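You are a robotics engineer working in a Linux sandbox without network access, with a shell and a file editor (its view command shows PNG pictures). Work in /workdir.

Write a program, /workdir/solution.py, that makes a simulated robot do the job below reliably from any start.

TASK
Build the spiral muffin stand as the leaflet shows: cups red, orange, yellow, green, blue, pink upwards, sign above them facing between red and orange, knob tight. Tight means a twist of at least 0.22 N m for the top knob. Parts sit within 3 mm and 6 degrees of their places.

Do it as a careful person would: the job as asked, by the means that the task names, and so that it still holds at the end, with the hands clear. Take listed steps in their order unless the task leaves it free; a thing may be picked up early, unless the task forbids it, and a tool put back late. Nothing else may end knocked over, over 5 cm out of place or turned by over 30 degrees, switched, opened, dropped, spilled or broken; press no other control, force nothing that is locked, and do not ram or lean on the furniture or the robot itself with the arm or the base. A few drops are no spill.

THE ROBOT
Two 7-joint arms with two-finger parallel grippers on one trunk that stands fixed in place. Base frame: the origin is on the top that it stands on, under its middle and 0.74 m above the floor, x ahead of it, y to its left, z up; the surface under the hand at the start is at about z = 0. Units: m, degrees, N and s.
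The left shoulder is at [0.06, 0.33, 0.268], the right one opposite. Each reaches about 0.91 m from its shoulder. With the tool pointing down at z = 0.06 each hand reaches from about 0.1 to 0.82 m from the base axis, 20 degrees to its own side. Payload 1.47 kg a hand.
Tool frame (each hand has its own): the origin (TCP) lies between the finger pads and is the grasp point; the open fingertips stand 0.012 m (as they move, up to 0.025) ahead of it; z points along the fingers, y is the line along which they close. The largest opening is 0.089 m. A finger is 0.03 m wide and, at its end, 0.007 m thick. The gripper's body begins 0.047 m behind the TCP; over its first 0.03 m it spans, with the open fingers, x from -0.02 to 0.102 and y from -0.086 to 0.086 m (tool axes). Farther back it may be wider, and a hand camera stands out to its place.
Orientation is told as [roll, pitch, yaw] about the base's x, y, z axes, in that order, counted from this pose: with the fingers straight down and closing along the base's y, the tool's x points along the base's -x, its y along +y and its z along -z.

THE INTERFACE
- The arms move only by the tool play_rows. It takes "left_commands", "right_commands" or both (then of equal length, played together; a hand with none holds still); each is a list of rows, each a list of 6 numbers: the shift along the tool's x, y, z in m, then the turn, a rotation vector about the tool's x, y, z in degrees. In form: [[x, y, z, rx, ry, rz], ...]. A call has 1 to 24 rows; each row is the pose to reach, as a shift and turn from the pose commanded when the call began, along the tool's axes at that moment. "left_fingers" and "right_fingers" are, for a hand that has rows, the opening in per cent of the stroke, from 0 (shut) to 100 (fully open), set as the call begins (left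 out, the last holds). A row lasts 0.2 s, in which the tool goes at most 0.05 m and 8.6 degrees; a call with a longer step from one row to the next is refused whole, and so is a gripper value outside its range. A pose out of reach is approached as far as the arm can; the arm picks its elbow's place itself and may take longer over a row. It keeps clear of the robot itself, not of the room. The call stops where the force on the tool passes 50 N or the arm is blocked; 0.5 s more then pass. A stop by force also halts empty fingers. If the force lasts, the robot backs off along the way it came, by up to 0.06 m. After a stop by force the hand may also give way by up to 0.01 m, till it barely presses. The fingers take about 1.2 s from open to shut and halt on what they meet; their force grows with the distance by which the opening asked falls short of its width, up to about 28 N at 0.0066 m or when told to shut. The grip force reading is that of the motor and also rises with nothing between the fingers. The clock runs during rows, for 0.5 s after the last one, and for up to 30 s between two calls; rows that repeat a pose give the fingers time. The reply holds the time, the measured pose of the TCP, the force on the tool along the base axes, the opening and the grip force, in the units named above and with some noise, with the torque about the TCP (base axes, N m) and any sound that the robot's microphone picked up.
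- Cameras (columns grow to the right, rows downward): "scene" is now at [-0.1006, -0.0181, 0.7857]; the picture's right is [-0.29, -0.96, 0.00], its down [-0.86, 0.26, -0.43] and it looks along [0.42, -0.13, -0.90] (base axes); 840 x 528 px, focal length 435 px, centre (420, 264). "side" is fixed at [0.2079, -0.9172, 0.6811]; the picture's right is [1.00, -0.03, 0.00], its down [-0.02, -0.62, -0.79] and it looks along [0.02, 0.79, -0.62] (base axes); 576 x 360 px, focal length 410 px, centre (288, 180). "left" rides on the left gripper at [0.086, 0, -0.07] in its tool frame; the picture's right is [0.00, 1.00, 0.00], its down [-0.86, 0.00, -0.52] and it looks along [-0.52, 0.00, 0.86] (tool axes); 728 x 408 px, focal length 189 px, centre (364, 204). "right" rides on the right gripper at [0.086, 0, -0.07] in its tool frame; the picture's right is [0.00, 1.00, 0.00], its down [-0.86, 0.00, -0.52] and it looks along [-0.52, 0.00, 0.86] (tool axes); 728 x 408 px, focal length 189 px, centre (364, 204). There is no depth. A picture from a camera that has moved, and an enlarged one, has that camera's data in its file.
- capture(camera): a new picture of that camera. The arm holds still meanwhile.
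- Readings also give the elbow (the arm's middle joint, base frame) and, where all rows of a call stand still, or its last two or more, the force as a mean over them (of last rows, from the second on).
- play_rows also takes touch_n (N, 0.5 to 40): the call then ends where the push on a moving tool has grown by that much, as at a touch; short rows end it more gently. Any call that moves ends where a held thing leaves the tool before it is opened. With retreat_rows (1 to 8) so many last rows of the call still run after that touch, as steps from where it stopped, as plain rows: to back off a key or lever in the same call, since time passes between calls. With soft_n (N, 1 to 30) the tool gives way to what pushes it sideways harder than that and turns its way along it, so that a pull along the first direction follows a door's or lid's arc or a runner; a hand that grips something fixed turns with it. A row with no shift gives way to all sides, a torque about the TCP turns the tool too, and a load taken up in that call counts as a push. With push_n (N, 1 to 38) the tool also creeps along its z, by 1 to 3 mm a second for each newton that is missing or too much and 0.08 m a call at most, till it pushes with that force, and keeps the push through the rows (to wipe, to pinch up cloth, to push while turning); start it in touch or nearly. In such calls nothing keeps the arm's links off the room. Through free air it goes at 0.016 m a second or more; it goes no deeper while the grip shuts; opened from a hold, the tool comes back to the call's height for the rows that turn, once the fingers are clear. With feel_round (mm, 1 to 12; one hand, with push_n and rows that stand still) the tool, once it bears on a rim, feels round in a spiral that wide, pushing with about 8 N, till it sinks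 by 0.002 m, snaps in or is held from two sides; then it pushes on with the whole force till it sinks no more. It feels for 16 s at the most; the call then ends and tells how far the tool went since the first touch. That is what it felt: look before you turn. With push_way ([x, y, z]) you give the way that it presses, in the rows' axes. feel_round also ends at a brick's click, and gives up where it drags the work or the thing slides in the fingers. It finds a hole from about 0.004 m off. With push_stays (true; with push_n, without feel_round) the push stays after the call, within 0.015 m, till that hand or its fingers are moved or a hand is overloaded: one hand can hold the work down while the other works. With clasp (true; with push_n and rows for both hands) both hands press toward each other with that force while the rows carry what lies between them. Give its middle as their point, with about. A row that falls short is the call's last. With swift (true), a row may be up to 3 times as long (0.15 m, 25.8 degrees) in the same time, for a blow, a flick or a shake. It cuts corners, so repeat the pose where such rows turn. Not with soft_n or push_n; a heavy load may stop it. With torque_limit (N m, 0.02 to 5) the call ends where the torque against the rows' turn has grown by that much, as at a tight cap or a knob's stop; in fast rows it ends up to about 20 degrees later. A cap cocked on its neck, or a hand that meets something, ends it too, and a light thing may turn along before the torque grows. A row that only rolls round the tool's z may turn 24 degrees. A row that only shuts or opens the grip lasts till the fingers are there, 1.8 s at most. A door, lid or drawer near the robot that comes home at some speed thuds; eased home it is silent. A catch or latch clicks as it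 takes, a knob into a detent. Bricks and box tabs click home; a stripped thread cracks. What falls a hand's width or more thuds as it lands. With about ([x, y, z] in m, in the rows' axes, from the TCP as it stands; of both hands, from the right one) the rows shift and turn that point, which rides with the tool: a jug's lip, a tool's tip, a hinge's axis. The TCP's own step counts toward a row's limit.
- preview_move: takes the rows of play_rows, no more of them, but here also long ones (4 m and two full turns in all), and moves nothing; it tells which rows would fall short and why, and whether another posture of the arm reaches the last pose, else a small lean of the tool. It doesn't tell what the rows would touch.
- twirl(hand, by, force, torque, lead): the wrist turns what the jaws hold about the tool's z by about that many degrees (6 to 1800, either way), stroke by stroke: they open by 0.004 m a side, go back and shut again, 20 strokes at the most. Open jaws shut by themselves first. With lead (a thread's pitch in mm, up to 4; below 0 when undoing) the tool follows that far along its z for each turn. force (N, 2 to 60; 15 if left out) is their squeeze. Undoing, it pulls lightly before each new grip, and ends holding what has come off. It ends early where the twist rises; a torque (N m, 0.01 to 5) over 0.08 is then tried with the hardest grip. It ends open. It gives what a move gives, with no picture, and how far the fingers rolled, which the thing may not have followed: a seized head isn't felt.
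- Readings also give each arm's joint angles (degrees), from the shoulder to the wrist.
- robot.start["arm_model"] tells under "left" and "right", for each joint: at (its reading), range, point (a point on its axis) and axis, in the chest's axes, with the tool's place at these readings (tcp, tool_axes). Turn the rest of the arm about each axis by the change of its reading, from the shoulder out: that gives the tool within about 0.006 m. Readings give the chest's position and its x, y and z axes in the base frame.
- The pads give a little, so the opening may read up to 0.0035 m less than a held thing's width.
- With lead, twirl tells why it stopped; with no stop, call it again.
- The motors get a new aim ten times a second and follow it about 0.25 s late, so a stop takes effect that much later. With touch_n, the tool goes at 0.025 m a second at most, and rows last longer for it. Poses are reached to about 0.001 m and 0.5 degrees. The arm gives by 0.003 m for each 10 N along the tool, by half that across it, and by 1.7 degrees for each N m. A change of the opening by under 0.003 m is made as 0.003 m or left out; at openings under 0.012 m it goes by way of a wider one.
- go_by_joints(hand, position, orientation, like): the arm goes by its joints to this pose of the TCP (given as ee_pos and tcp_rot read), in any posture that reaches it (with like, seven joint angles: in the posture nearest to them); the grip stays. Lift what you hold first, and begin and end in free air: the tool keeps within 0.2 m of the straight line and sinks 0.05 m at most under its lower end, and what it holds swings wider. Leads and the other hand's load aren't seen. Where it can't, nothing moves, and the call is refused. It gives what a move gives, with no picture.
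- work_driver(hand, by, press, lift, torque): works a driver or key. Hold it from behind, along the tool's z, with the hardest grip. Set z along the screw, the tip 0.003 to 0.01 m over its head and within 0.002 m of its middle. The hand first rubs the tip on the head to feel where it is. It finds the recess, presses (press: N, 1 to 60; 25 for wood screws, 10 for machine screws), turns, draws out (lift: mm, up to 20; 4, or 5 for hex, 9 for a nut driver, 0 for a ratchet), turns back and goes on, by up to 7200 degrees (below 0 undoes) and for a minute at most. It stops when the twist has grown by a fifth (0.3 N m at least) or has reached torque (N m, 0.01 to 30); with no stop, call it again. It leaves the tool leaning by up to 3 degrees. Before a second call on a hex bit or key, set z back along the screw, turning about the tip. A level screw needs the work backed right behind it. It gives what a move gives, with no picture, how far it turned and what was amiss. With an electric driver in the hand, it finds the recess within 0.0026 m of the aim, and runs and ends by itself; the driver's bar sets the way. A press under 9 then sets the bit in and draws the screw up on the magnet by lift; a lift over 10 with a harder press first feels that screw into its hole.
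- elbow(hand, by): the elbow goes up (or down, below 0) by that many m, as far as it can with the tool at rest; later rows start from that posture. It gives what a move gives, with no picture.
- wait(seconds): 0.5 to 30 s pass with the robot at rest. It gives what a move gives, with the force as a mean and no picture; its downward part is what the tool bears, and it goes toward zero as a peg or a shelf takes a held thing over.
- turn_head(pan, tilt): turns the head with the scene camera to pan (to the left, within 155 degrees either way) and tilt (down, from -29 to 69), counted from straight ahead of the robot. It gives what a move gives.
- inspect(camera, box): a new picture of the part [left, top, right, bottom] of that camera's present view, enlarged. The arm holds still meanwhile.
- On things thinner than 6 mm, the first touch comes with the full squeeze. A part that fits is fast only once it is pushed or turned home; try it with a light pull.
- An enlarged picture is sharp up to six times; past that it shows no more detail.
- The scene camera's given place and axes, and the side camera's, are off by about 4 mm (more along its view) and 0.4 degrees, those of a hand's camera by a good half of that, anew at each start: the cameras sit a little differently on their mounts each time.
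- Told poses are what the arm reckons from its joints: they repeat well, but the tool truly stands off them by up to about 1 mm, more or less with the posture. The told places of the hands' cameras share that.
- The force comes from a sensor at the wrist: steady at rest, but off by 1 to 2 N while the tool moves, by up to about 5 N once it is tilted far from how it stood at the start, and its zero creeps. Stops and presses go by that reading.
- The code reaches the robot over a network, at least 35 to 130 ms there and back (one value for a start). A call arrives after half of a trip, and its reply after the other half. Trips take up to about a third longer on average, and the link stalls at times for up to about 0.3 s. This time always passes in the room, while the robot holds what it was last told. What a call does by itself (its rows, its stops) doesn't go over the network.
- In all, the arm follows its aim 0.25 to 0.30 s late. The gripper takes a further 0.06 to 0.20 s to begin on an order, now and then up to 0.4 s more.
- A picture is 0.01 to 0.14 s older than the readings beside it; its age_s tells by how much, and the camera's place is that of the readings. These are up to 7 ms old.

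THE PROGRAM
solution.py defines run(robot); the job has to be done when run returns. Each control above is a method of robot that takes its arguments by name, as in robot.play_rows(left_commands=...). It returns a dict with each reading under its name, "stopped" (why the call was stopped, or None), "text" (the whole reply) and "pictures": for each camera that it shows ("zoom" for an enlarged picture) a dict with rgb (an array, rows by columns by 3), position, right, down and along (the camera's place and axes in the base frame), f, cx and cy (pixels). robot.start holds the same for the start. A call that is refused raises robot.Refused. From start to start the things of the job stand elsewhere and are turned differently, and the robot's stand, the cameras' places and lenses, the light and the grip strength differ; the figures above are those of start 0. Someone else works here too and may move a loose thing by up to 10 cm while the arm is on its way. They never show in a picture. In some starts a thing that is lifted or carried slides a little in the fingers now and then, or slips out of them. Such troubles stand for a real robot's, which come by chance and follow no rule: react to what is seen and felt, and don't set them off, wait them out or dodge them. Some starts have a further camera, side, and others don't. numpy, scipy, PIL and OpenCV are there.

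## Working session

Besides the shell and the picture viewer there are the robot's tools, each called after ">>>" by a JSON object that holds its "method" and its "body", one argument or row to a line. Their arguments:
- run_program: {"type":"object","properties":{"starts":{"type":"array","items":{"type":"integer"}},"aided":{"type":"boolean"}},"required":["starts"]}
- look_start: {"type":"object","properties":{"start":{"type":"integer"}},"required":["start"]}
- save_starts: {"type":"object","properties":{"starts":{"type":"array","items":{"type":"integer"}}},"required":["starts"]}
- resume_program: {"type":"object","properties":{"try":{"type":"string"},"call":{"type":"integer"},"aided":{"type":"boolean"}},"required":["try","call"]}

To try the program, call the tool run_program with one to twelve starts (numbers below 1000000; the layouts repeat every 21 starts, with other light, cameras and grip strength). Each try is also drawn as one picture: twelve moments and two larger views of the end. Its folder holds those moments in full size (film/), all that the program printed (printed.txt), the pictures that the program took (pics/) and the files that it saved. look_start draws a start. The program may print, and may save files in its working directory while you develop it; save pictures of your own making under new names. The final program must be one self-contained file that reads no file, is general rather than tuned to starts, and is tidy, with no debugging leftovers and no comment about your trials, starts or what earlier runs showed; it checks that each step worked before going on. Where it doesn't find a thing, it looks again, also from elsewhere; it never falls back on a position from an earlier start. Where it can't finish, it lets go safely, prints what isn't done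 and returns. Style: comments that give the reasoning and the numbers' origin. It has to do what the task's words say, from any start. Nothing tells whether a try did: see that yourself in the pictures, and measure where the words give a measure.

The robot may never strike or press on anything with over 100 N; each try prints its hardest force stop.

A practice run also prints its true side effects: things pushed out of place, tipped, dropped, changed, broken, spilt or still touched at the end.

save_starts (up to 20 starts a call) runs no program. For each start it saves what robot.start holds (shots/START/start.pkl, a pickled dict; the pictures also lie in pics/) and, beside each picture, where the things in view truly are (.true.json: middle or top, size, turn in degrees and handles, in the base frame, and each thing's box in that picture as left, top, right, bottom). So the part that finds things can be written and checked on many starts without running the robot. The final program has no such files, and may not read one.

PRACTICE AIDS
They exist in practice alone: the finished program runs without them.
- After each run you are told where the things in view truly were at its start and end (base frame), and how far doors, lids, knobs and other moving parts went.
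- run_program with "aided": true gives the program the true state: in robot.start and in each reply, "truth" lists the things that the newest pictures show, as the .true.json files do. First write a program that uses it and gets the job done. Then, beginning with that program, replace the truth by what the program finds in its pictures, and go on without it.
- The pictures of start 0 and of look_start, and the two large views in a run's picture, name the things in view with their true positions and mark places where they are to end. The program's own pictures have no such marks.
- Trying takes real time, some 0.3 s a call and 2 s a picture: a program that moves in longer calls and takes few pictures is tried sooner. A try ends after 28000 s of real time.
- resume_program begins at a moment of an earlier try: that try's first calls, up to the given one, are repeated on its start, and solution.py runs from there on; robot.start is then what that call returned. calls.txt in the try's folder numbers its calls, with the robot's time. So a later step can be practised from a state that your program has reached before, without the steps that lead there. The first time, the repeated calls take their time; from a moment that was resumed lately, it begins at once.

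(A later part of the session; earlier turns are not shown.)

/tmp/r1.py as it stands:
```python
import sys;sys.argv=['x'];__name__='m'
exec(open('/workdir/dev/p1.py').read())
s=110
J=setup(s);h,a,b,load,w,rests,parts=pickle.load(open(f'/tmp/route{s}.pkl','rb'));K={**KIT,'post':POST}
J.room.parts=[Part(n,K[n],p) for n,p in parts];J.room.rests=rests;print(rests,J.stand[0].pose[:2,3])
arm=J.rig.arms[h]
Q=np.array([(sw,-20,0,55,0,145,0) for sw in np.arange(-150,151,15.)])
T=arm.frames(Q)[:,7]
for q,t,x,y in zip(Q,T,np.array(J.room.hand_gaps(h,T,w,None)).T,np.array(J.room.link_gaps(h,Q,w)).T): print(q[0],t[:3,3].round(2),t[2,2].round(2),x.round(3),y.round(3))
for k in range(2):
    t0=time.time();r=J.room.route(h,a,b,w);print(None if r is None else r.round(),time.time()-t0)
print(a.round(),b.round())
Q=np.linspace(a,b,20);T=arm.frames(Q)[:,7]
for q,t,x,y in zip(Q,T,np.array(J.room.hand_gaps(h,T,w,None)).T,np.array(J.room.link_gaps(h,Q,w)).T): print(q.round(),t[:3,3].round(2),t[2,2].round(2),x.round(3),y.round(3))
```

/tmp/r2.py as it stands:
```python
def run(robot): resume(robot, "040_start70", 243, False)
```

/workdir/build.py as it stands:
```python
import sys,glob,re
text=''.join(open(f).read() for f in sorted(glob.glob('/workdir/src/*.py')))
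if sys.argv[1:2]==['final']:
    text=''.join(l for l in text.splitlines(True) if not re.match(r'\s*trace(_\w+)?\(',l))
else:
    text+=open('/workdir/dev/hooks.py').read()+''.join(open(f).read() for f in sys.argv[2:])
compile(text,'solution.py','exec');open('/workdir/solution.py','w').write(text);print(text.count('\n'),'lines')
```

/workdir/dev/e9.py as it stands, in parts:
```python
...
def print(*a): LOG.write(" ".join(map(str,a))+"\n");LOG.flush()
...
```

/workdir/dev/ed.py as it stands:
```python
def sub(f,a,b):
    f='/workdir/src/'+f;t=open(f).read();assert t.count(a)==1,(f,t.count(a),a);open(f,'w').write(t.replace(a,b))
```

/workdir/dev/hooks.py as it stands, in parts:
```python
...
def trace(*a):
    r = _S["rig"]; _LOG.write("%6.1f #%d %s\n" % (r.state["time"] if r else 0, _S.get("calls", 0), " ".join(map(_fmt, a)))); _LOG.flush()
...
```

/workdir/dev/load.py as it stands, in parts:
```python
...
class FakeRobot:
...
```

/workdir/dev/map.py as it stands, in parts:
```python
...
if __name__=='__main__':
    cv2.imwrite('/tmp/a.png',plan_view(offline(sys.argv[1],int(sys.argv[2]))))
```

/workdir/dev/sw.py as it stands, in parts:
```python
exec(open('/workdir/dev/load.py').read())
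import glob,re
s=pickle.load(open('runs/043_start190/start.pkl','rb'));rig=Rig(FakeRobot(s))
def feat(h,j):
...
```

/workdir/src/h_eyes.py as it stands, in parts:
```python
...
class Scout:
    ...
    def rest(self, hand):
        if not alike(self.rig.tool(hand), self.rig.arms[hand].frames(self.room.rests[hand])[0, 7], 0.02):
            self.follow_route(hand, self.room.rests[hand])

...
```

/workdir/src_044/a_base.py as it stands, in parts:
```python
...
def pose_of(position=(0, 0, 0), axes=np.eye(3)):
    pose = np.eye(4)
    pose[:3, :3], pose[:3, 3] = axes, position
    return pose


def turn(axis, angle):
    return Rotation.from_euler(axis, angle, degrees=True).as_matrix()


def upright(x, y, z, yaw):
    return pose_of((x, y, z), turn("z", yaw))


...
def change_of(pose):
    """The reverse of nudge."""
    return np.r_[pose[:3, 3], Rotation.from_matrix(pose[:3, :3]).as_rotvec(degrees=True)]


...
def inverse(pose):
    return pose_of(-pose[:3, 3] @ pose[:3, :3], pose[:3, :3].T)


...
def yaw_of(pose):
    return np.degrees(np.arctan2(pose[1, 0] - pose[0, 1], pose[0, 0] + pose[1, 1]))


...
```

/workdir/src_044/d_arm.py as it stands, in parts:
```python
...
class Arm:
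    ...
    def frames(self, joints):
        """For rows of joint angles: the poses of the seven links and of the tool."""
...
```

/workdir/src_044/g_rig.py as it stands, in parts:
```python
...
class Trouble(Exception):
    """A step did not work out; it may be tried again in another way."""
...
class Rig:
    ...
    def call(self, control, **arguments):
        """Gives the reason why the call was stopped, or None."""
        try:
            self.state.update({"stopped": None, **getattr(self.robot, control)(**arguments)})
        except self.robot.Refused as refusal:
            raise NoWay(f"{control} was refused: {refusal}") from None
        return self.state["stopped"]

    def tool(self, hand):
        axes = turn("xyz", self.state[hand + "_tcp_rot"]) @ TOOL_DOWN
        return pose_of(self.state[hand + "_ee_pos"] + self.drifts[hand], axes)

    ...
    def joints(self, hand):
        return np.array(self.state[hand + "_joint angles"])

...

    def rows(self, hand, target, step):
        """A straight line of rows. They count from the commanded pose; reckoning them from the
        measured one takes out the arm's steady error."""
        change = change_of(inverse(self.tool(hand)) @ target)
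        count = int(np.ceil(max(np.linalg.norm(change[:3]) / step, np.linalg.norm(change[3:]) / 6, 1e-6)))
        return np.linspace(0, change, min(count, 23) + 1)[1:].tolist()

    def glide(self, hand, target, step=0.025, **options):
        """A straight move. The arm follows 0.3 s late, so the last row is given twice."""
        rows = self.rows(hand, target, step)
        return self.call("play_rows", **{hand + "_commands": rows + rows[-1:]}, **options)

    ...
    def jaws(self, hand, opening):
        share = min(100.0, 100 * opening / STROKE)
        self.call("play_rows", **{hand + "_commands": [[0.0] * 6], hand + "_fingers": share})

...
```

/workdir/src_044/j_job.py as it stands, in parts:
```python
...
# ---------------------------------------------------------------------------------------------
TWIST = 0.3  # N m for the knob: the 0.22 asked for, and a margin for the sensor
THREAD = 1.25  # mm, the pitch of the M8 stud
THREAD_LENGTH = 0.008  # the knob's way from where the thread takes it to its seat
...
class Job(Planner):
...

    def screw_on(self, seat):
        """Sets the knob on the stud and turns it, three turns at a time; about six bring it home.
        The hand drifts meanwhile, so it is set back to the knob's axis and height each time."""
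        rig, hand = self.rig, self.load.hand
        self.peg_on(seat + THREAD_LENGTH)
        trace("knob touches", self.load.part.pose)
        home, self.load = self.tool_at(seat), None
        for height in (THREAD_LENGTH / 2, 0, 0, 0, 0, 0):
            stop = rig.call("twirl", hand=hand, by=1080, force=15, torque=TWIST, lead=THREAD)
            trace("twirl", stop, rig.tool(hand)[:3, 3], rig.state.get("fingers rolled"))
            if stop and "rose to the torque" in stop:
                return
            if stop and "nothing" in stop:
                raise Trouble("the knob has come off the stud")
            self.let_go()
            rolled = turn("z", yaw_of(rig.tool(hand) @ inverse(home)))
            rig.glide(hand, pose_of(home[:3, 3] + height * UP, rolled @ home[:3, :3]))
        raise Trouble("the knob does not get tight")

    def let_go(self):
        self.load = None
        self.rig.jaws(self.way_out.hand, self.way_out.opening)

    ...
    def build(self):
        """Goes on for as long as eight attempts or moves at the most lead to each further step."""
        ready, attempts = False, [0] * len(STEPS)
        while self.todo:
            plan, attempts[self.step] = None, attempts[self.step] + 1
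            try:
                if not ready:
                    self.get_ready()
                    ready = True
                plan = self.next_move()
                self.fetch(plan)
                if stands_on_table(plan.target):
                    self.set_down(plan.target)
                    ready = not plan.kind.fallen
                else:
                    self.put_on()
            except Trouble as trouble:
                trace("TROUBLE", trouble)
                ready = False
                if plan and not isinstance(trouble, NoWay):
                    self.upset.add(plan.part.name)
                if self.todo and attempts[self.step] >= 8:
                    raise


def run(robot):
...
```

>>> {"method": "resume_program", "body": {
  "try": "044_start222",
  "call": 814,
  "aided": true
}}

```text
start 222: the program ran to its end; ended at 1302 s after 60 calls; force stops 0; side effects: tree knob is still touched; picture: runs/046_start222/film.png
truly, at the start (base frame, m): stand foot middle [0.146, 0.014, 0.122], turned 90.0 degrees; thick collar middle [0.286, 0.105, 0.009], turned 99.0 degrees; stand arm middle [0.21, 0.189, 0.013], turned 110.0 degrees; red muffin cup middle [0.315, -0.341, 0.014], turned -25.0 degrees; stand arm middle [0.063, 0.213, 0.013], turned -151.0 degrees; orange muffin cup middle [0.403, 0.345, 0.014], turned 56.0 degrees; stand arm middle [0.434, 0.189, 0.013], turned 97.0 degrees; yellow muffin cup middle [0.528, -0.224, 0.014], turned -91.0 degrees; stand arm middle [0.185, -0.397, 0.013], turned 139.0 degrees; green muffin cup middle [0.314, 0.189, 0.014], turned -91.0 degrees; stand arm middle [0.272, -0.17, 0.013], turned -118.0 degrees; blue muffin cup middle [0.169, -0.197, 0.014], turned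 -66.0 degrees; stand arm middle [0.29, -0.006, 0.013], turned 60.0 degrees; pink muffin cup middle [0.276, 0.311, 0.014], turned -65.0 degrees; name sign middle [0.467, -0.087, 0.013], turned -86.0 degrees; thin collar middle [0.461, -0.174, 0.004], turned 162.0 degrees
truly, at the end (base frame, m): stand foot middle [0.146, 0.014, 0.122], turned 90.0 degrees; thick collar middle [0.146, 0.014, 0.031], turned 148.0 degrees; stand arm middle [0.146, 0.056, 0.13], turned 90.0 degrees; red muffin cup middle [0.145, -0.07, 0.061], turned -117.0 degrees; stand arm middle [0.11, -0.006, 0.182], turned -150.0 degrees; orange muffin cup middle [0.219, -0.029, 0.087], turned 100.0 degrees; stand arm middle [0.182, 0.035, 0.105], turned 30.0 degrees; yellow muffin cup middle [0.22, 0.056, 0.113], turned -46.0 degrees; stand arm middle [0.11, 0.035, 0.156], turned 150.0 degrees; green muffin cup middle [0.146, 0.099, 0.138], turned -92.0 degrees; stand arm middle [0.146, -0.027, 0.053], turned -90.0 degrees; blue muffin cup middle [0.072, 0.057, 0.164], turned -66.0 degrees; stand arm middle [0.182, -0.007, 0.079], turned -30.0 degrees; pink muffin cup middle [0.073, -0.028, 0.19], turned -19.0 degrees; name sign middle [0.147, 0.013, 0.208], turned 30.0 degrees; thin collar middle [0.146, 0.014, 0.225], turned 150.0 degrees
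[]
{'foot': (90.0, [0.146, 0.014, 0.122])}
gripped -76.7 28.1 [0.02, 0.1, 0.0] {'foot': (90.0, [0.146, 0.014, 0.122])}
1.0 -77.4 0.17 [0.5, -0.1, 1.0] 0.0335 {'foot': (90.0, [0.146, 0.014, 0.122])}
1.0 -78.1 0.21 [0.4, 0.1, 1.1] 0.0335 {'foot': (90.0, [0.146, 0.014, 0.122])}
1.0 -79.0 0.25 [0.3, 0.5, 1.5] 0.0335 {'foot': (90.0, [0.146, 0.014, 0.122])}
1.0 -80.2 0.22 [0.2, 0.2, 0.9] 0.0335 {'foot': (90.0, [0.146, 0.014, 0.122])}
1.0 -81.1 0.24 [0.3, -0.1, 0.7] 0.0335 {'foot': (90.0, [0.146, 0.014, 0.122])}
1.0 -82.0 0.25 [0.3, 0.0, 1.1] 0.0335 {'foot': (90.0, [0.146, 0.014, 0.122])}
-1.0 -81.5 0.01 [0.8, -0.1, 0.9] 0.0335 {'foot': (90.0, [0.146, 0.014, 0.122])}
-1.0 -80.7 -0.1 [0.8, -0.3, 0.7] 0.0335 {'foot': (90.0, [0.146, 0.014, 0.122])}
-1.0 -79.8 -0.14 [-0.1, -0.5, 0.8] 0.0335 {'foot': (90.0, [0.146, 0.014, 0.122])}
-1.0 -78.9 -0.17 [0.3, -0.4, 1.0] 0.0335 {'foot': (90.0, [0.146, 0.014, 0.122])}
-1.0 -77.7 0.02 [1.8, 0.0, 0.9] 0.0335 {'foot': (90.0, [0.146, 0.014, 0.122])}
-1.0 -76.8 -0.1 [1.0, 0.2, 1.1] 0.0335 {'foot': (90.0, [0.146, 0.014, 0.122])}
-1.0 -75.8 -0.06 [0.1, -0.4, 1.0] 0.0335 {'foot': (90.0, [0.146, 0.014, 0.122])}
-1.0 -74.9 -0.02 [0.1, -0.5, 1.0] 0.0335 {'foot': (90.0, [0.146, 0.014, 0.122])}
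-1.0 -73.8 -0.05 [1.2, 0.3, 1.1] 0.0335 {'foot': (90.0, [0.146, 0.014, 0.122])}
-1.0 -72.8 -0.13 [-0.2, -0.3, 1.2] 0.0335 {'foot': (90.0, [0.146, 0.014, 0.122])}
-1.0 -71.7 -0.05 [0.0, -0.6, 0.9] 0.0335 {'foot': (90.0, [0.146, 0.014, 0.122])}
-1.0 -70.8 0.06 [1.7, 0.8, 1.0] 0.0335 {'foot': (90.0, [0.146, 0.014, 0.122])}
```

```bash
cd /workdir && cut -c1-250 runs/010_start18/printed.txt | head -60; ls runs/046_start222/pics | grep zoom.png | tr '\n' ' '; python - <<'E'
import glob,cv2,numpy as np
Z=sorted(glob.glob('runs/046_start222/pics/*_zoom.png'),key=lambda f:int(f.split('/')[-1].split('_')[0]))[-20:]
ims=[]
for i in (1,2,4,7,11,19):
    im=cv2.imread(Z[i]);cv2.putText(im,str(i),(3,20),0,.7,(0,255,255),2);ims.append(im)
print(ims[0].shape)
cv2.imwrite('/tmp/a.png',np.vstack([np.hstack(ims[i:i+3]) for i in range(0,6,3)]))
E
```

```text
TRY (0.002, 0, 0) t 130.7 p [0.2966, 0.006, 0.2878] rot [-0.1, -36.1, -130.1] F [-0.2, 0.5, 0.0] T [-0.05, -0.05, 0.06] w 0.0296 g 28.2 stop None []
   TRUTH stand arm [0.291, 0.041, 0.263] 90.0 0 [0.25, 0.276]
   TRUTH stand arm [0.29, -0.042, 0.052] -90.0 1 [0.038, 0.067]
 down t 133.2 p [0.2967, 0.0061, 0.2632] rot [-0.1, -36.1, -130.0] F [-0.1, 0.6, 0.2] T [-0.05, -0.05, 0.05] w 0.0291 g 27.9 stop stopped in row 9 (left hand): the force on the tool changed by as much as was asked; the commanded pose now lies on the 
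  bottom 0.22487743390592108
   TRUTH stand foot [0.29, 0.0, 0.122] -90.0 0 [0.0, 0.243]
   TRUTH stand arm [0.291, 0.041, 0.238] 91.0 1 [0.225, 0.251]
   TRUTH stand arm [0.29, -0.042, 0.052] -90.0 1 [0.038, 0.067]
TRY (0, 0.003, 0) t 135.8 p [0.2959, 0.0093, 0.2883] rot [-0.1, -36.1, -130.0] F [-0.3, 0.3, -0.1] T [-0.03, -0.06, 0.04] w 0.0291 g 27.4 stop None []
   TRUTH stand arm [0.29, 0.044, 0.263] 91.0 1 [0.25, 0.276]
   TRUTH stand arm [0.29, -0.042, 0.052] -90.0 1 [0.038, 0.067]
 down t 138.1 p [0.2957, 0.0082, 0.2638] rot [0.0, -36.2, -130.1] F [0.0, -1.3, 0.0] T [-0.08, 0.01, 0.01] w 0.0291 g 28.3 stop stopped in row 8 (left hand): the force on the tool changed by as much as was asked; the commanded pose now lies on the ro
  bottom 0.22547743390592107
   TRUTH stand foot [0.29, 0.0, 0.122] -90.0 0 [0.0, 0.243]
   TRUTH stand arm [0.29, 0.043, 0.239] 91.0 1 [0.226, 0.252]
   TRUTH stand arm [0.29, -0.042, 0.052] -90.0 1 [0.038, 0.067]
TRY (0, 0, 5) t 140.7 p [0.2942, 0.0077, 0.2887] rot [0.5, -35.7, -125.1] F [0.1, 0.4, -0.1] T [-0.04, -0.01, 0.02] w 0.0291 g 28.3 stop None []
   TRUTH stand arm [0.285, 0.042, 0.264] 96.0 0 [0.251, 0.277]
   TRUTH stand arm [0.29, -0.042, 0.052] -90.0 1 [0.038, 0.067]
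 down t 143.3 p [0.2946, 0.007, 0.2612] rot [0.5, -35.7, -125.1] F [0.1, 0.7, 1.0] T [-0.05, -0.01, 0.02] w 0.0291 g 28.1 stop stopped in row 9 (left hand): the force on the tool changed by as much as was asked; the commanded pose now lies on the row
  bottom 0.22287743390592107
   TRUTH stand foot [0.29, 0.0, 0.122] -90.0 0 [0.0, 0.243]
   TRUTH stand arm [0.286, 0.041, 0.236] 96.0 0 [0.223, 0.249]
   TRUTH stand arm [0.29, -0.042, 0.052] -90.0 1 [0.038, 0.067]
TRY (0, 0, 10) t 145.9 p [0.2944, 0.0079, 0.2882] rot [-0.1, -36.0, -119.9] F [0.1, 0.1, -0.3] T [-0.02, 0.01, 0.0] w 0.0291 g 28.1 stop None []
   TRUTH stand arm [0.282, 0.041, 0.263] 101.0 1 [0.25, 0.276]
   TRUTH stand arm [0.29, -0.042, 0.052] -90.0 1 [0.038, 0.067]
 down t 148.4 p [0.2944, 0.0074, 0.2615] rot [-0.1, -36.1, -120.0] F [0.1, 0.6, 1.0] T [-0.08, -0.02, 0.02] w 0.0291 g 28.1 stop stopped in row 9 (left hand): the force on the tool changed by as much as was asked; the commanded pose now lies on the r
  bottom 0.2231774339059211
   TRUTH stand foot [0.29, 0.0, 0.122] -90.0 0 [0.0, 0.243]
   TRUTH stand arm [0.283, 0.041, 0.237] 101.0 1 [0.223, 0.25]
   TRUTH stand arm [0.29, -0.042, 0.052] -90.0 1 [0.038, 0.067]
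TRY (0, 0, 20) t 151.2 p [0.2929, 0.0078, 0.2886] rot [-0.2, -36.1, -110.0] F [-0.2, 0.3, -0.4] T [-0.05, -0.03, 0.04] w 0.0291 g 27.6 stop None []
   TRUTH stand arm [0.275, 0.039, 0.264] 111.0 1 [0.25, 0.277]
   TRUTH stand arm [0.29, -0.042, 0.052] -90.0 1 [0.038, 0.067]
 down t 153.6 p [0.2932, 0.0077, 0.2623] rot [-0.3, -36.0, -110.0] F [0.5, 1.1, 0.0] T [0.06, -0.01, 0.0] w 0.0291 g 28.0 stop stopped in row 9 (left hand): the force on the tool changed by as much as was asked; the commanded pose now lies on the row
  bottom 0.22397743390592106
   TRUTH stand foot [0.29, 0.0, 0.122] -90.0 0 [0.0, 0.243]
   TRUTH stand arm [0.276, 0.039, 0.237] 111.0 1 [0.224, 0.251]
   TRUTH stand arm [0.29, -0.042, 0.052] -90.0 1 [0.038, 0.067]
knob t 168.9 p [0.419, 0.0718, 0.0384] rot [0.0, 0.1, -160.0] F [0.4, 0.7, 1.0] T [-0.12, 0.02, 0.01] w 0.0335 g 28.6 stop None []
over t 172.8 p [0.291, 0.0005, 0.2932] rot [0.0, 0.0, -160.0] F [0.0, 0.7, -0.7] T [-0.1, 0.01, 0.0] w 0.0335 g 28.1 stop None []
touch t 175.2 p [0.2912, 0.0001, 0.2815] rot [0.0, 0.1, -160.0] F [0.1, 0.8, 0.8] T [-0.09, 0.01, 0.01] w 0.0335 g 28.2 stop stopped in row 9 (left hand): the force on the tool changed by as much as was asked; the commanded pose now lies on the row's
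  bottom 0.2431409598239054
twirl t 242.1 p [0.29, -0.0, 0.2776] rot [0.4, 0.4, 19.9] F [-0.7, 0.7, 0.6] T [-0.12, -0.1, 0.0] w 0.05 g 0.1 stop None ['fingers rolled: 1080.0', 'strokes: 7']
  bottom 0.23924095982390545 ['stopped', 'text', 'time', 'chest position', 'chest axes', 'head pan, tilt', 'fingers rolled', 'strokes', 'truth', 'pictures']
   TRUTH stand foot [0.29, 0.0, 0.122] -90.0 0 [0.0, 0.243]
twirl t 308.1 p [0.2906, -0.0003, 0.2748] rot [0.1, 0.5, -30.6] F [-0.1, 0.5, 0.6] T [-0.09, -0.01, 0.0] w 0.0496 g 0.2 stop None ['fingers rolled: 950.0', 'strokes: 6']
  bottom 0.23644095982390542 ['stopped', 'text', 'time', 'chest position', 'chest axes', 'head pan, tilt', 'fingers rolled', 'strokes', 'truth', 'pictures']
   TRUTH stand foot [0.29, 0.0, 0.122] -90.0 0 [0.0, 0.243]
twirl t 355.1 p [0.2901, 0.0005, 0.2742] rot [0.4, -0.3, 138.4] F [-0.1, 0.9, 0.5] T [-0.15, -0.01, 0.0] w 0.0488 g 0.0 stop the twist at the wrist rose to the torque asked for ['fingers rolled: 362.0', 'strokes: 5', 'stopped: the twist at the wrist 
  bottom 0.23584095982390543 ['stopped', 'text', 'time', 'chest position', 'chest axes', 'head pan, tilt', 'fingers rolled', 'strokes', 'truth', 'pictures']
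   TRUTH stand foot [0.29, 0.0, 0.122] -92.0 0 [0.0, 0.243]
twirl t 368.4 p [0.2905, 0.0006, 0.275] rot [0.3, -0.2, 126.7] F [-0.1, 0.5, 0.5] T [-0.07, -0.01, 0.01] w 0.0492 g 0.1 stop the twist at the wrist rose to the torque asked for ['fingers rolled: 0.0', 'strokes: 2', 'stopped: the twist at the wrist ro
  bottom 0.23664095982390546 ['stopped', 'text', 'time', 'chest position', 'chest axes', 'head pan, tilt', 'fingers rolled', 'strokes', 'truth', 'pictures']
   TRUTH stand foot [0.29, 0.0, 0.122] -92.0 0 [0.0, 0.243]
871_zoom.png 872_zoom.png 875_zoom.png 878_zoom.png 881_zoom.png 884_zoom.png 887_zoom.png 890_zoom.png 893_zoom.png 896_zoom.png 899_zoom.png 902_zoom.png 905_zoom.png 908_zoom.png 911_zoom.png 914_zoom.png 917_zoom.png 920_zoom.png 923_zoom.png 926_zoom.png 929_zoom.png (408, 728, 3)
```

View /tmp/a.png

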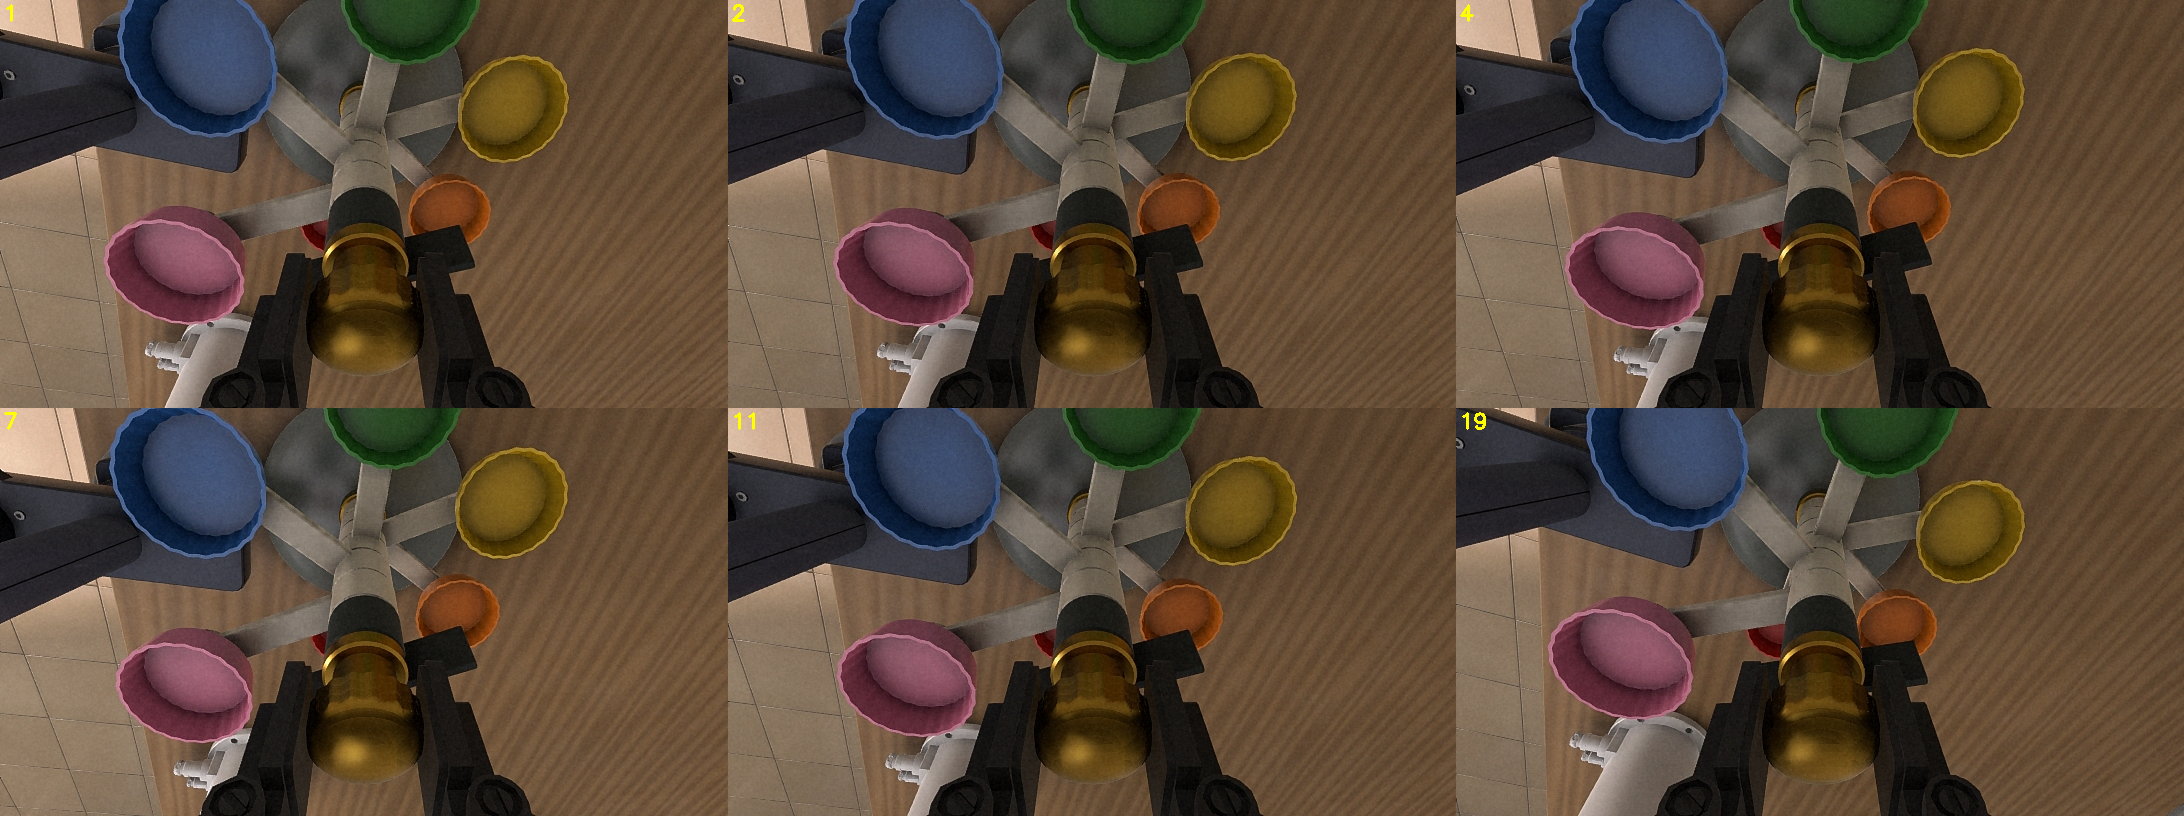

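```bash
cd /workdir && cat > solution.py <<'E'
import numpy as np
def run(robot):
    s = robot.start
    hand = min(("left", "right"), key=lambda h: s[h + "_ee_pos"][2])
    def rows(r, **k):
        return robot.play_rows(**{hand + "_commands": r}, **k)
    def truth():
        robot.inspect(camera=hand, box=[304, 212, 425, 280])
        return [t["yaw"] for t in robot.capture(camera="scene").get("truth") or [] if "foot" in t["name"]]
    r = rows([[0] * 6], **{hand + "_fingers": 0})
    print("gripped", r[hand + "_tcp_rot"][2], r[hand + "_grasp_force"], r[hand + "_wrist_torque"], truth())
    for way in [1.0] * 2 + [3.0] * 14:
        r = rows([[0, 0, 0, 0, 0, way * k] for k in (0.33, 0.66, 1, 1)])
        print(way, r[hand + "_tcp_rot"][2], r[hand + "_wrist_torque"][2], r[hand + "_wrist_force"], r[hand + "_width"], truth())
E
```

```text
(no output)
```

>>> {"method": "resume_program", "body": {
  "try": "044_start222",
  "call": 814,
  "aided": true
}}

```text
start 222: the program ran to its end; ended at 1302 s after 51 calls; force stops 0; side effects: tree knob is still touched; picture: runs/047_start222/film.png
truly, at the start (base frame, m): stand foot middle [0.146, 0.014, 0.122], turned 90.0 degrees; thick collar middle [0.286, 0.105, 0.009], turned 99.0 degrees; stand arm middle [0.21, 0.189, 0.013], turned 110.0 degrees; red muffin cup middle [0.315, -0.341, 0.014], turned -25.0 degrees; stand arm middle [0.063, 0.213, 0.013], turned -151.0 degrees; orange muffin cup middle [0.403, 0.345, 0.014], turned 56.0 degrees; stand arm middle [0.434, 0.189, 0.013], turned 97.0 degrees; yellow muffin cup middle [0.528, -0.224, 0.014], turned -91.0 degrees; stand arm middle [0.185, -0.397, 0.013], turned 139.0 degrees; green muffin cup middle [0.314, 0.189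, 0.014], turned -91.0 degrees; stand arm middle [0.272, -0.17, 0.013], turned -118.0 degrees; blue muffin cup middle [0.169, -0.197, 0.014], turned -66.0 degrees; stand arm middle [0.29, -0.006, 0.013], turned 60.0 degrees; pink muffin cup middle [0.276, 0.311, 0.014], turned -65.0 degrees; name sign middle [0.467, -0.087, 0.013], turned -86.0 degrees; thin collar middle [0.461, -0.174, 0.004], turned 162.0 degrees
truly, at the end (base frame, m): stand foot middle [0.146, 0.014, 0.122], turned 89.0 degrees; thick collar middle [0.146, 0.014, 0.031], turned 148.0 degrees; stand arm middle [0.146, 0.056, 0.13], turned 89.0 degrees; red muffin cup middle [0.145, -0.07, 0.061], turned -117.0 degrees; stand arm middle [0.11, -0.006, 0.182], turned -151.0 degrees; orange muffin cup middle [0.219, -0.029, 0.087], turned 100.0 degrees; stand arm middle [0.182, 0.034, 0.104], turned 29.0 degrees; yellow muffin cup middle [0.22, 0.055, 0.113], turned -46.0 degrees; stand arm middle [0.11, 0.035, 0.156], turned 149.0 degrees; green muffin cup middle [0.147, 0.099, 0.138], turned -92.0 degrees; stand arm middle [0.145, -0.027, 0.053], turned -91.0 degrees; blue muffin cup middle [0.073, 0.057, 0.164], turned -66.0 degrees; stand arm middle [0.182, -0.007, 0.079], turned -31.0 degrees; pink muffin cup middle [0.072, -0.027, 0.19], turned -20.0 degrees; name sign middle [0.147, 0.013, 0.208], turned 29.0 degrees; thin collar middle [0.146, 0.014, 0.224], turned 149.0 degrees
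gripped -76.7 27.8 [0.02, 0.08, 0.02] [90.0]
1.0 -77.2 0.18 [0.5, 0.0, 0.9] 0.0335 [90.0]
1.0 -78.1 0.25 [0.4, 0.2, 1.0] 0.0335 [90.0]
3.0 -81.3 0.28 [0.7, 0.5, 1.5] 0.0335 [90.0]
3.0 -84.2 0.31 [0.2, 0.0, 0.8] 0.0335 [90.0]
3.0 -87.0 0.32 [0.3, -0.2, 0.8] 0.0335 [90.0]
3.0 -89.8 0.37 [0.2, -0.3, 0.8] 0.0335 [90.0]
3.0 -93.0 0.35 [0.3, -0.2, 0.9] 0.0335 [90.0]
3.0 -95.7 0.37 [0.5, -0.3, 0.6] 0.0335 [90.0]
3.0 -98.8 0.37 [0.2, 0.0, 0.8] 0.0331 [90.0]
3.0 -101.8 0.4 [0.1, 0.0, 0.8] 0.0331 [89.0]
3.0 -104.7 0.39 [0.0, -0.3, 0.9] 0.0335 [89.0]
3.0 -108.1 0.39 [0.7, 0.2, 0.9] 0.0335 [89.0]
3.0 -111.0 0.4 [0.8, 0.4, 1.1] 0.0335 [89.0]
3.0 -114.1 0.37 [0.1, 0.1, 0.9] 0.0335 [89.0]
3.0 -116.8 0.31 [0.1, 0.1, 0.9] 0.0335 [89.0]
3.0 -119.9 0.35 [0.0, 0.2, 0.9] 0.0335 [89.0]
```

```bash
cd /workdir && python - <<'E'
import glob,cv2,numpy as np
Z=sorted(glob.glob('runs/047_start222/pics/*_zoom.png'),key=lambda f:int(f.split('/')[-1].split('_')[0]))[-17:]
ims=[]
for i in (0,2,4,6,8,10,12,14,16):
    im=cv2.imread(Z[i])[60:400,160:570];im=(255*(im/255.)**.55).astype(np.uint8);im=cv2.resize(im,None,fx=1.4,fy=1.4);cv2.putText(im,str(i),(3,20),0,.7,(0,255,255),2);ims.append(im)
cv2.imwrite('/tmp/a.png',np.vstack([np.hstack(ims[i:i+3]) for i in range(0,9,3)]))
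E
```

```text
(no output)
```

View /tmp/a.png

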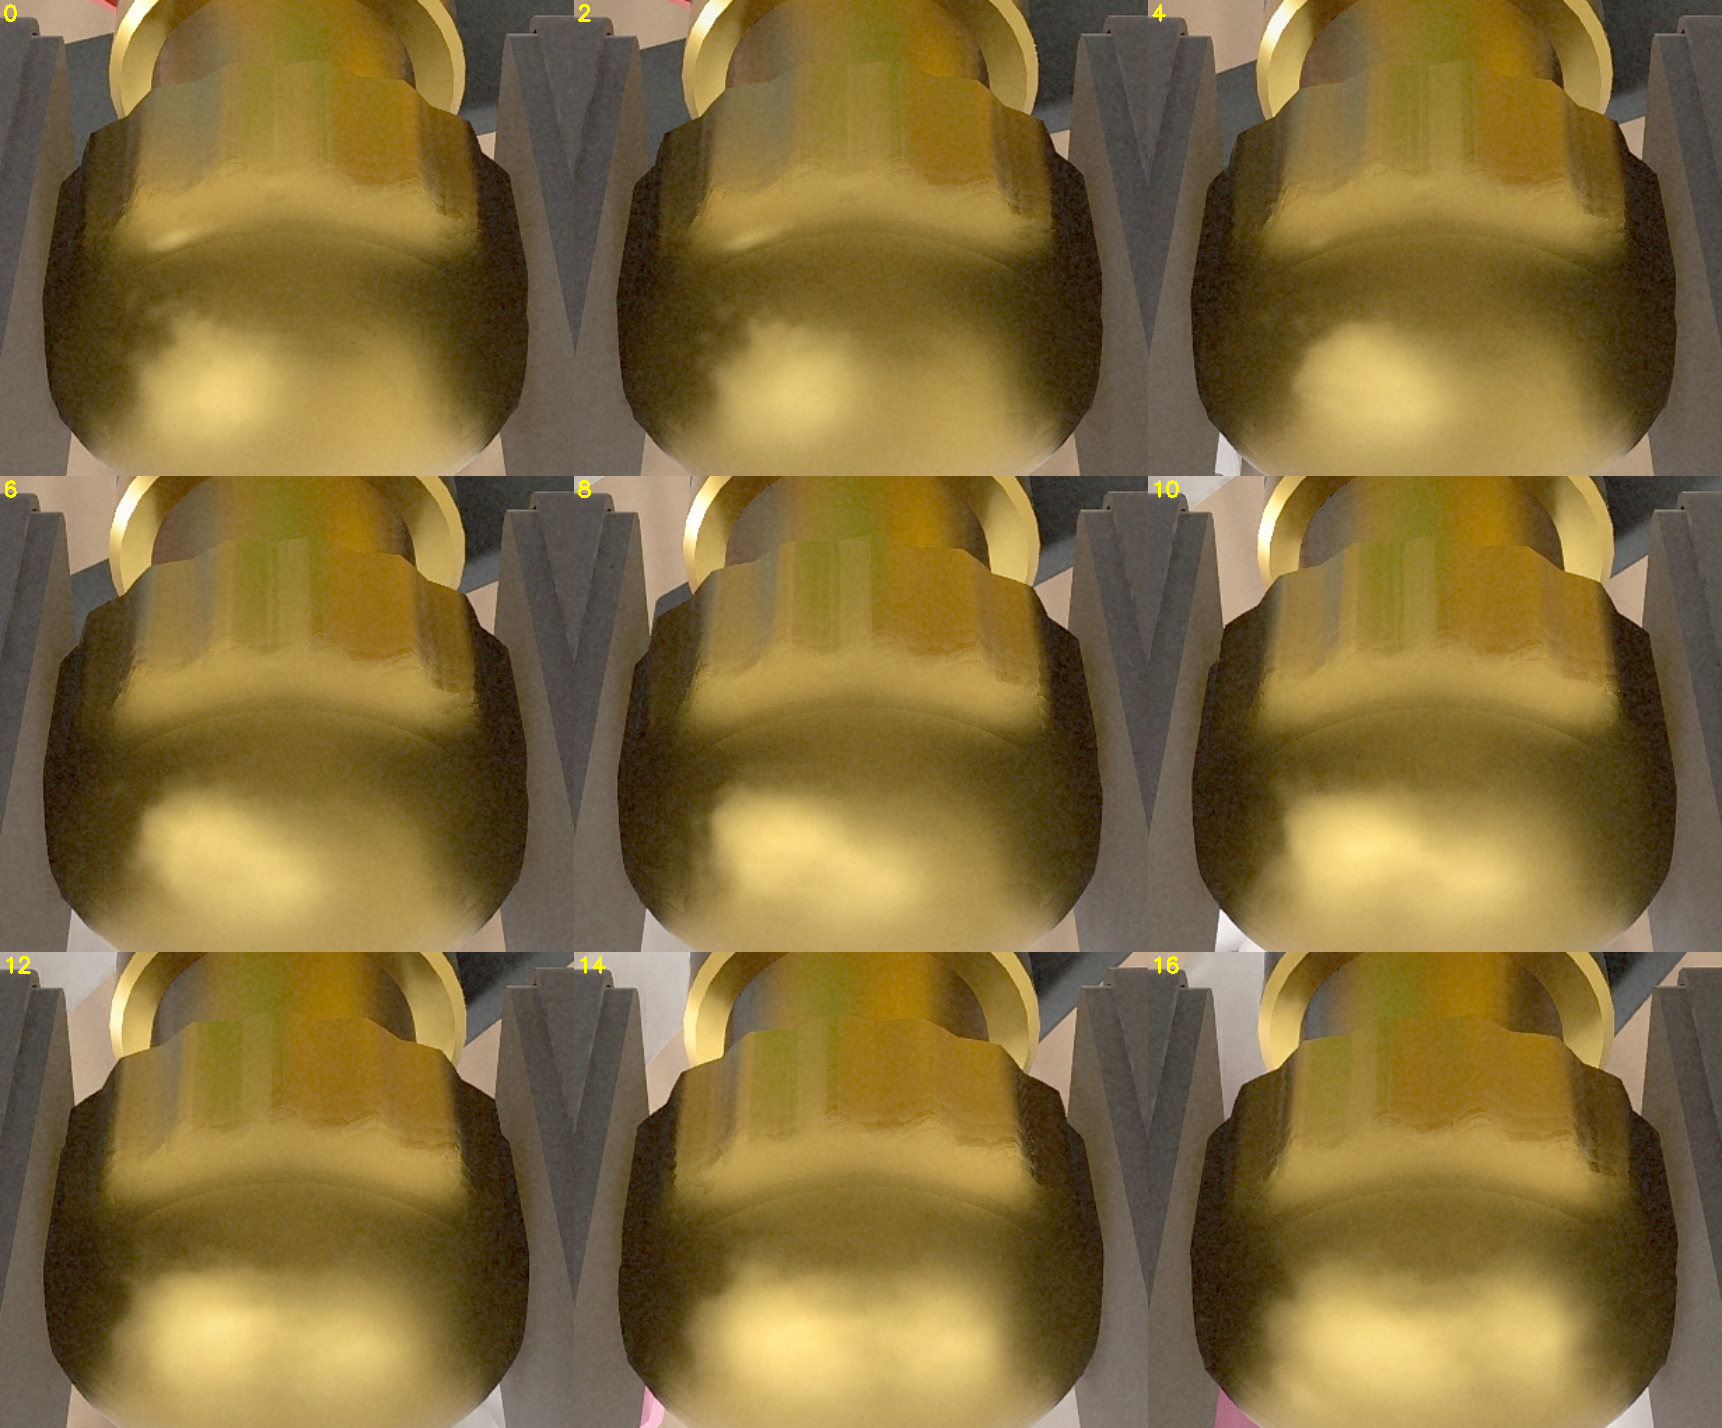

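```bash
cd /workdir && cp solution_044.py solution.py; for d in runs/03[5-9]* runs/04[0-3]*; do [ -f $d/log.txt ] && echo $(basename $d) $(grep " gripped" $d/log.txt | grep -v post | awk '{print $5}' | sort -n | sed -n '1p;$p' | tr '\n' ' ') $(grep -A12 "twirl the twist" $d/log.txt | grep route | head -1 | sed 's/\].*//' | awk '{print $4, $NF}'); done | sort -k2 -n | awk 'NF>2' | column -c 200
```

```text
bash: column: command not found
```

```bash
cd /workdir && for d in runs/03[5-9]* runs/04[0-3]*; do [ -f $d/log.txt ] && echo $(basename $d) $(grep " gripped" $d/log.txt | grep -v post | awk '{print $5}' | sort -n | sed -n '1p;$p' | tr '\n' ' ') $(grep -A12 "twirl the twist" $d/log.txt | grep route | head -1 | sed 's/\].*//' | awk '{print $4, $NF}'); done | awk 'NF>3' | sort -k3 -n | paste - - - | cut -c1-170; cat dev/mk.sh; cat dev/r1.py
```

```text
040_start50 20.1 21.3 left 3	041_start52 19.9 21.4 right 83	043_start191 20.4 21.4 right 76
039_start52 20.4 21.7 right 78	040_start63 22.2 23.4 left -90	038_start54 24.1 25.3 left -9
043_start198 23.5 25.3 left -95	043_start190 arm 25.4 left -63	040_start75 24.9 26.3 left -157
041_start70 25.1 26.3 right 96	038_start36 25.2 26.5 left -139	038_start38 25.2 26.5 left -8
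042_start70 25 26.6 right 93	039_start42 26.3 27.1 right 19	039_start44 26.3 27.3 right 89
043_start204 25.5 27.4 left -99	038_start40 25.9 27.6 left -2	038_start34 26.5 28.1 left 5
038_start37 27.3 28.1 right 72	040_start48 26.9 28.1 right 88	040_start66 27.3 28.1 left -79
039_start37 27.1 28.2 left -16	041_start66 27.2 28.2 left -73	043_start202 27.2 28.2 left -92
038_start24 26.6 28.3 left -72	038_start43 26.7 28.3 left -147	039_start34 27.4 28.3 left 11
040_start60 26.6 28.3 right -10	040_start82 27 28.3 left -102	043_start208 27 28.3 left -119
038_start49 27 28.4 right 93	040_start77 26.7 28.4 right 35	041_start48 26.9 28.4 right 84
043_start193 26.2 28.4 left -141	043_start194 26.5 28.4 right 82	038_start26 26.6 28.5 right 93
038_start32 arm 28.5 right 71	039_start48 26.8 28.5 right 69	039_start51 27.1 28.5 left -105
040_start71 27 28.5 left -58	043_start206 27.2 28.5 left 6	039_start46 27.1 28.6 left -124
039_start56 26.8 28.6 right 120	040_start37 27.1 28.6 left -56	043_start200 27 28.6 right 53
039_start26 26.8 28.7 right -16	043_start203 27.4 28.7 left -102	040_start81 26.6 28.9 right -2
cd /workdir; printf 'def run(robot): resume(robot, "%s", %s, %s)\n' $1 $2 ${3:-True} > /tmp/r2.py; python build.py dev dev/r1.py /tmp/r2.py $4

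def resume(robot, run, call, ready=True):
    """Goes on with the job from a saved planning state."""
    global Job
    J = restore(robot, "/workdir/runs/" + run, call); _S["calls"] = call; _S["rig"] = J.rig
    if ready:
        get_ready = J.get_ready
        def once(): J.get_ready = get_ready
        J.get_ready = once
    Job = lambda robot: J
    _run3(robot)
_run3 = run
```

```bash
cd /workdir && python - <<'E'
exec(open('/workdir/dev/load.py').read())
s=pickle.load(open('runs/043_start190/start.pkl','rb'));rig=Rig(FakeRobot(s))
for h in HANDS:
    j=rig.joints(h);F=rig.arms[h].frames(np.array([j,j+[0,0,0,0,0,0,10]]))[:,7];print(h,change_of(inverse(F[0])@F[1]).round(3))
E
python - <<'E'
exec(open('/workdir/dev/ed.py').read())
sub('j_job.py','''TWIST = 0.3  # N m for the knob: the 0.22 asked for, and a margin for the sensor
''','''TIGHT = 0.25  # N m for the knob at the least: the 0.22 asked for, and a margin for the sensor
TWIST = 0.3  # N m are aimed at; from about 0.39 on, the whole stand would turn on the table
''')
sub('j_job.py','''    def screw_on(self, seat):
''','''    def tighten(self, hand):
        """A twirl judges the twist in motion, when it reads about 0.07 N m too high. So the knob is turned
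        on in steps of 2 degrees, each worth 0.016 N m, and read at rest. Gives the twist that it has borne."""
        rig, zero, twists = self.rig, self.rig.twist(hand), [0.0]
        rig.jaws(hand, 0.0)
        while len(twists) <= 12 and twists[-1] < TWIST:
            rig.glide(hand, rig.tool(hand) @ upright(0, 0, 0, 2))
            twists.append(rig.twist(hand) - zero)
        trace("tighten", rig.state[hand + "_grasp_force"], rig.joints(hand)[6], zero, np.array(twists))
        self.let_go()
        return max(twists)

    def screw_on(self, seat):
''')
sub('j_job.py','''            if stop and "rose to the torque" in stop:
                return
            if stop and "nothing" in stop:
                raise Trouble("the knob has come off the stud")
            self.let_go()
            rolled = turn("z", yaw_of(rig.tool(hand) @ inverse(home)))
            rig.glide(hand, pose_of(home[:3, 3] + height * UP, rolled @ home[:3, :3]))
''','''            if stop and "nothing" in stop:
                raise Trouble("the knob has come off the stud")
            self.let_go()
            back = max(rig.joints(hand)[6] - 140, 0)  # the wrist ends at 175 degrees, and has to turn on by up to 24
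            rolled = turn("z", yaw_of(rig.tool(hand) @ inverse(home)) + back)
            rig.glide(hand, pose_of(home[:3, 3] + height * UP, rolled @ home[:3, :3]))
            if stop and "rose to the torque" in stop and self.tighten(hand) > TIGHT:
                return
''')
sub('g_rig.py','''    def rows(self, hand, target, step):
''','''    def twist(self, hand):
        """The torque about the vertical, at rest: a mean, as single readings scatter by 0.015 N m."""
        readings = []
        for _ in range(4):
            self.call("wait", seconds=0.5)
            readings.append(self.state[hand + "_wrist_torque"][2])
        return np.mean(readings)

    def rows(self, hand, target, step):
''')
sub('j_job.py','''                if self.todo and attempts[self.step] >= 8:
                    raise
''','''                if self.todo and attempts[self.step] >= 8:
                    raise
                print(f"Looking again, since {trouble}.")
''')
E
python build.py final; awk 'length>120' solution.py; python build.py dev
```

```text
left [  0.   0.   0.  -0.   0. -10.]
right [ 0. -0.  0.  0. -0. 10.]
2178 lines
2297 lines
```

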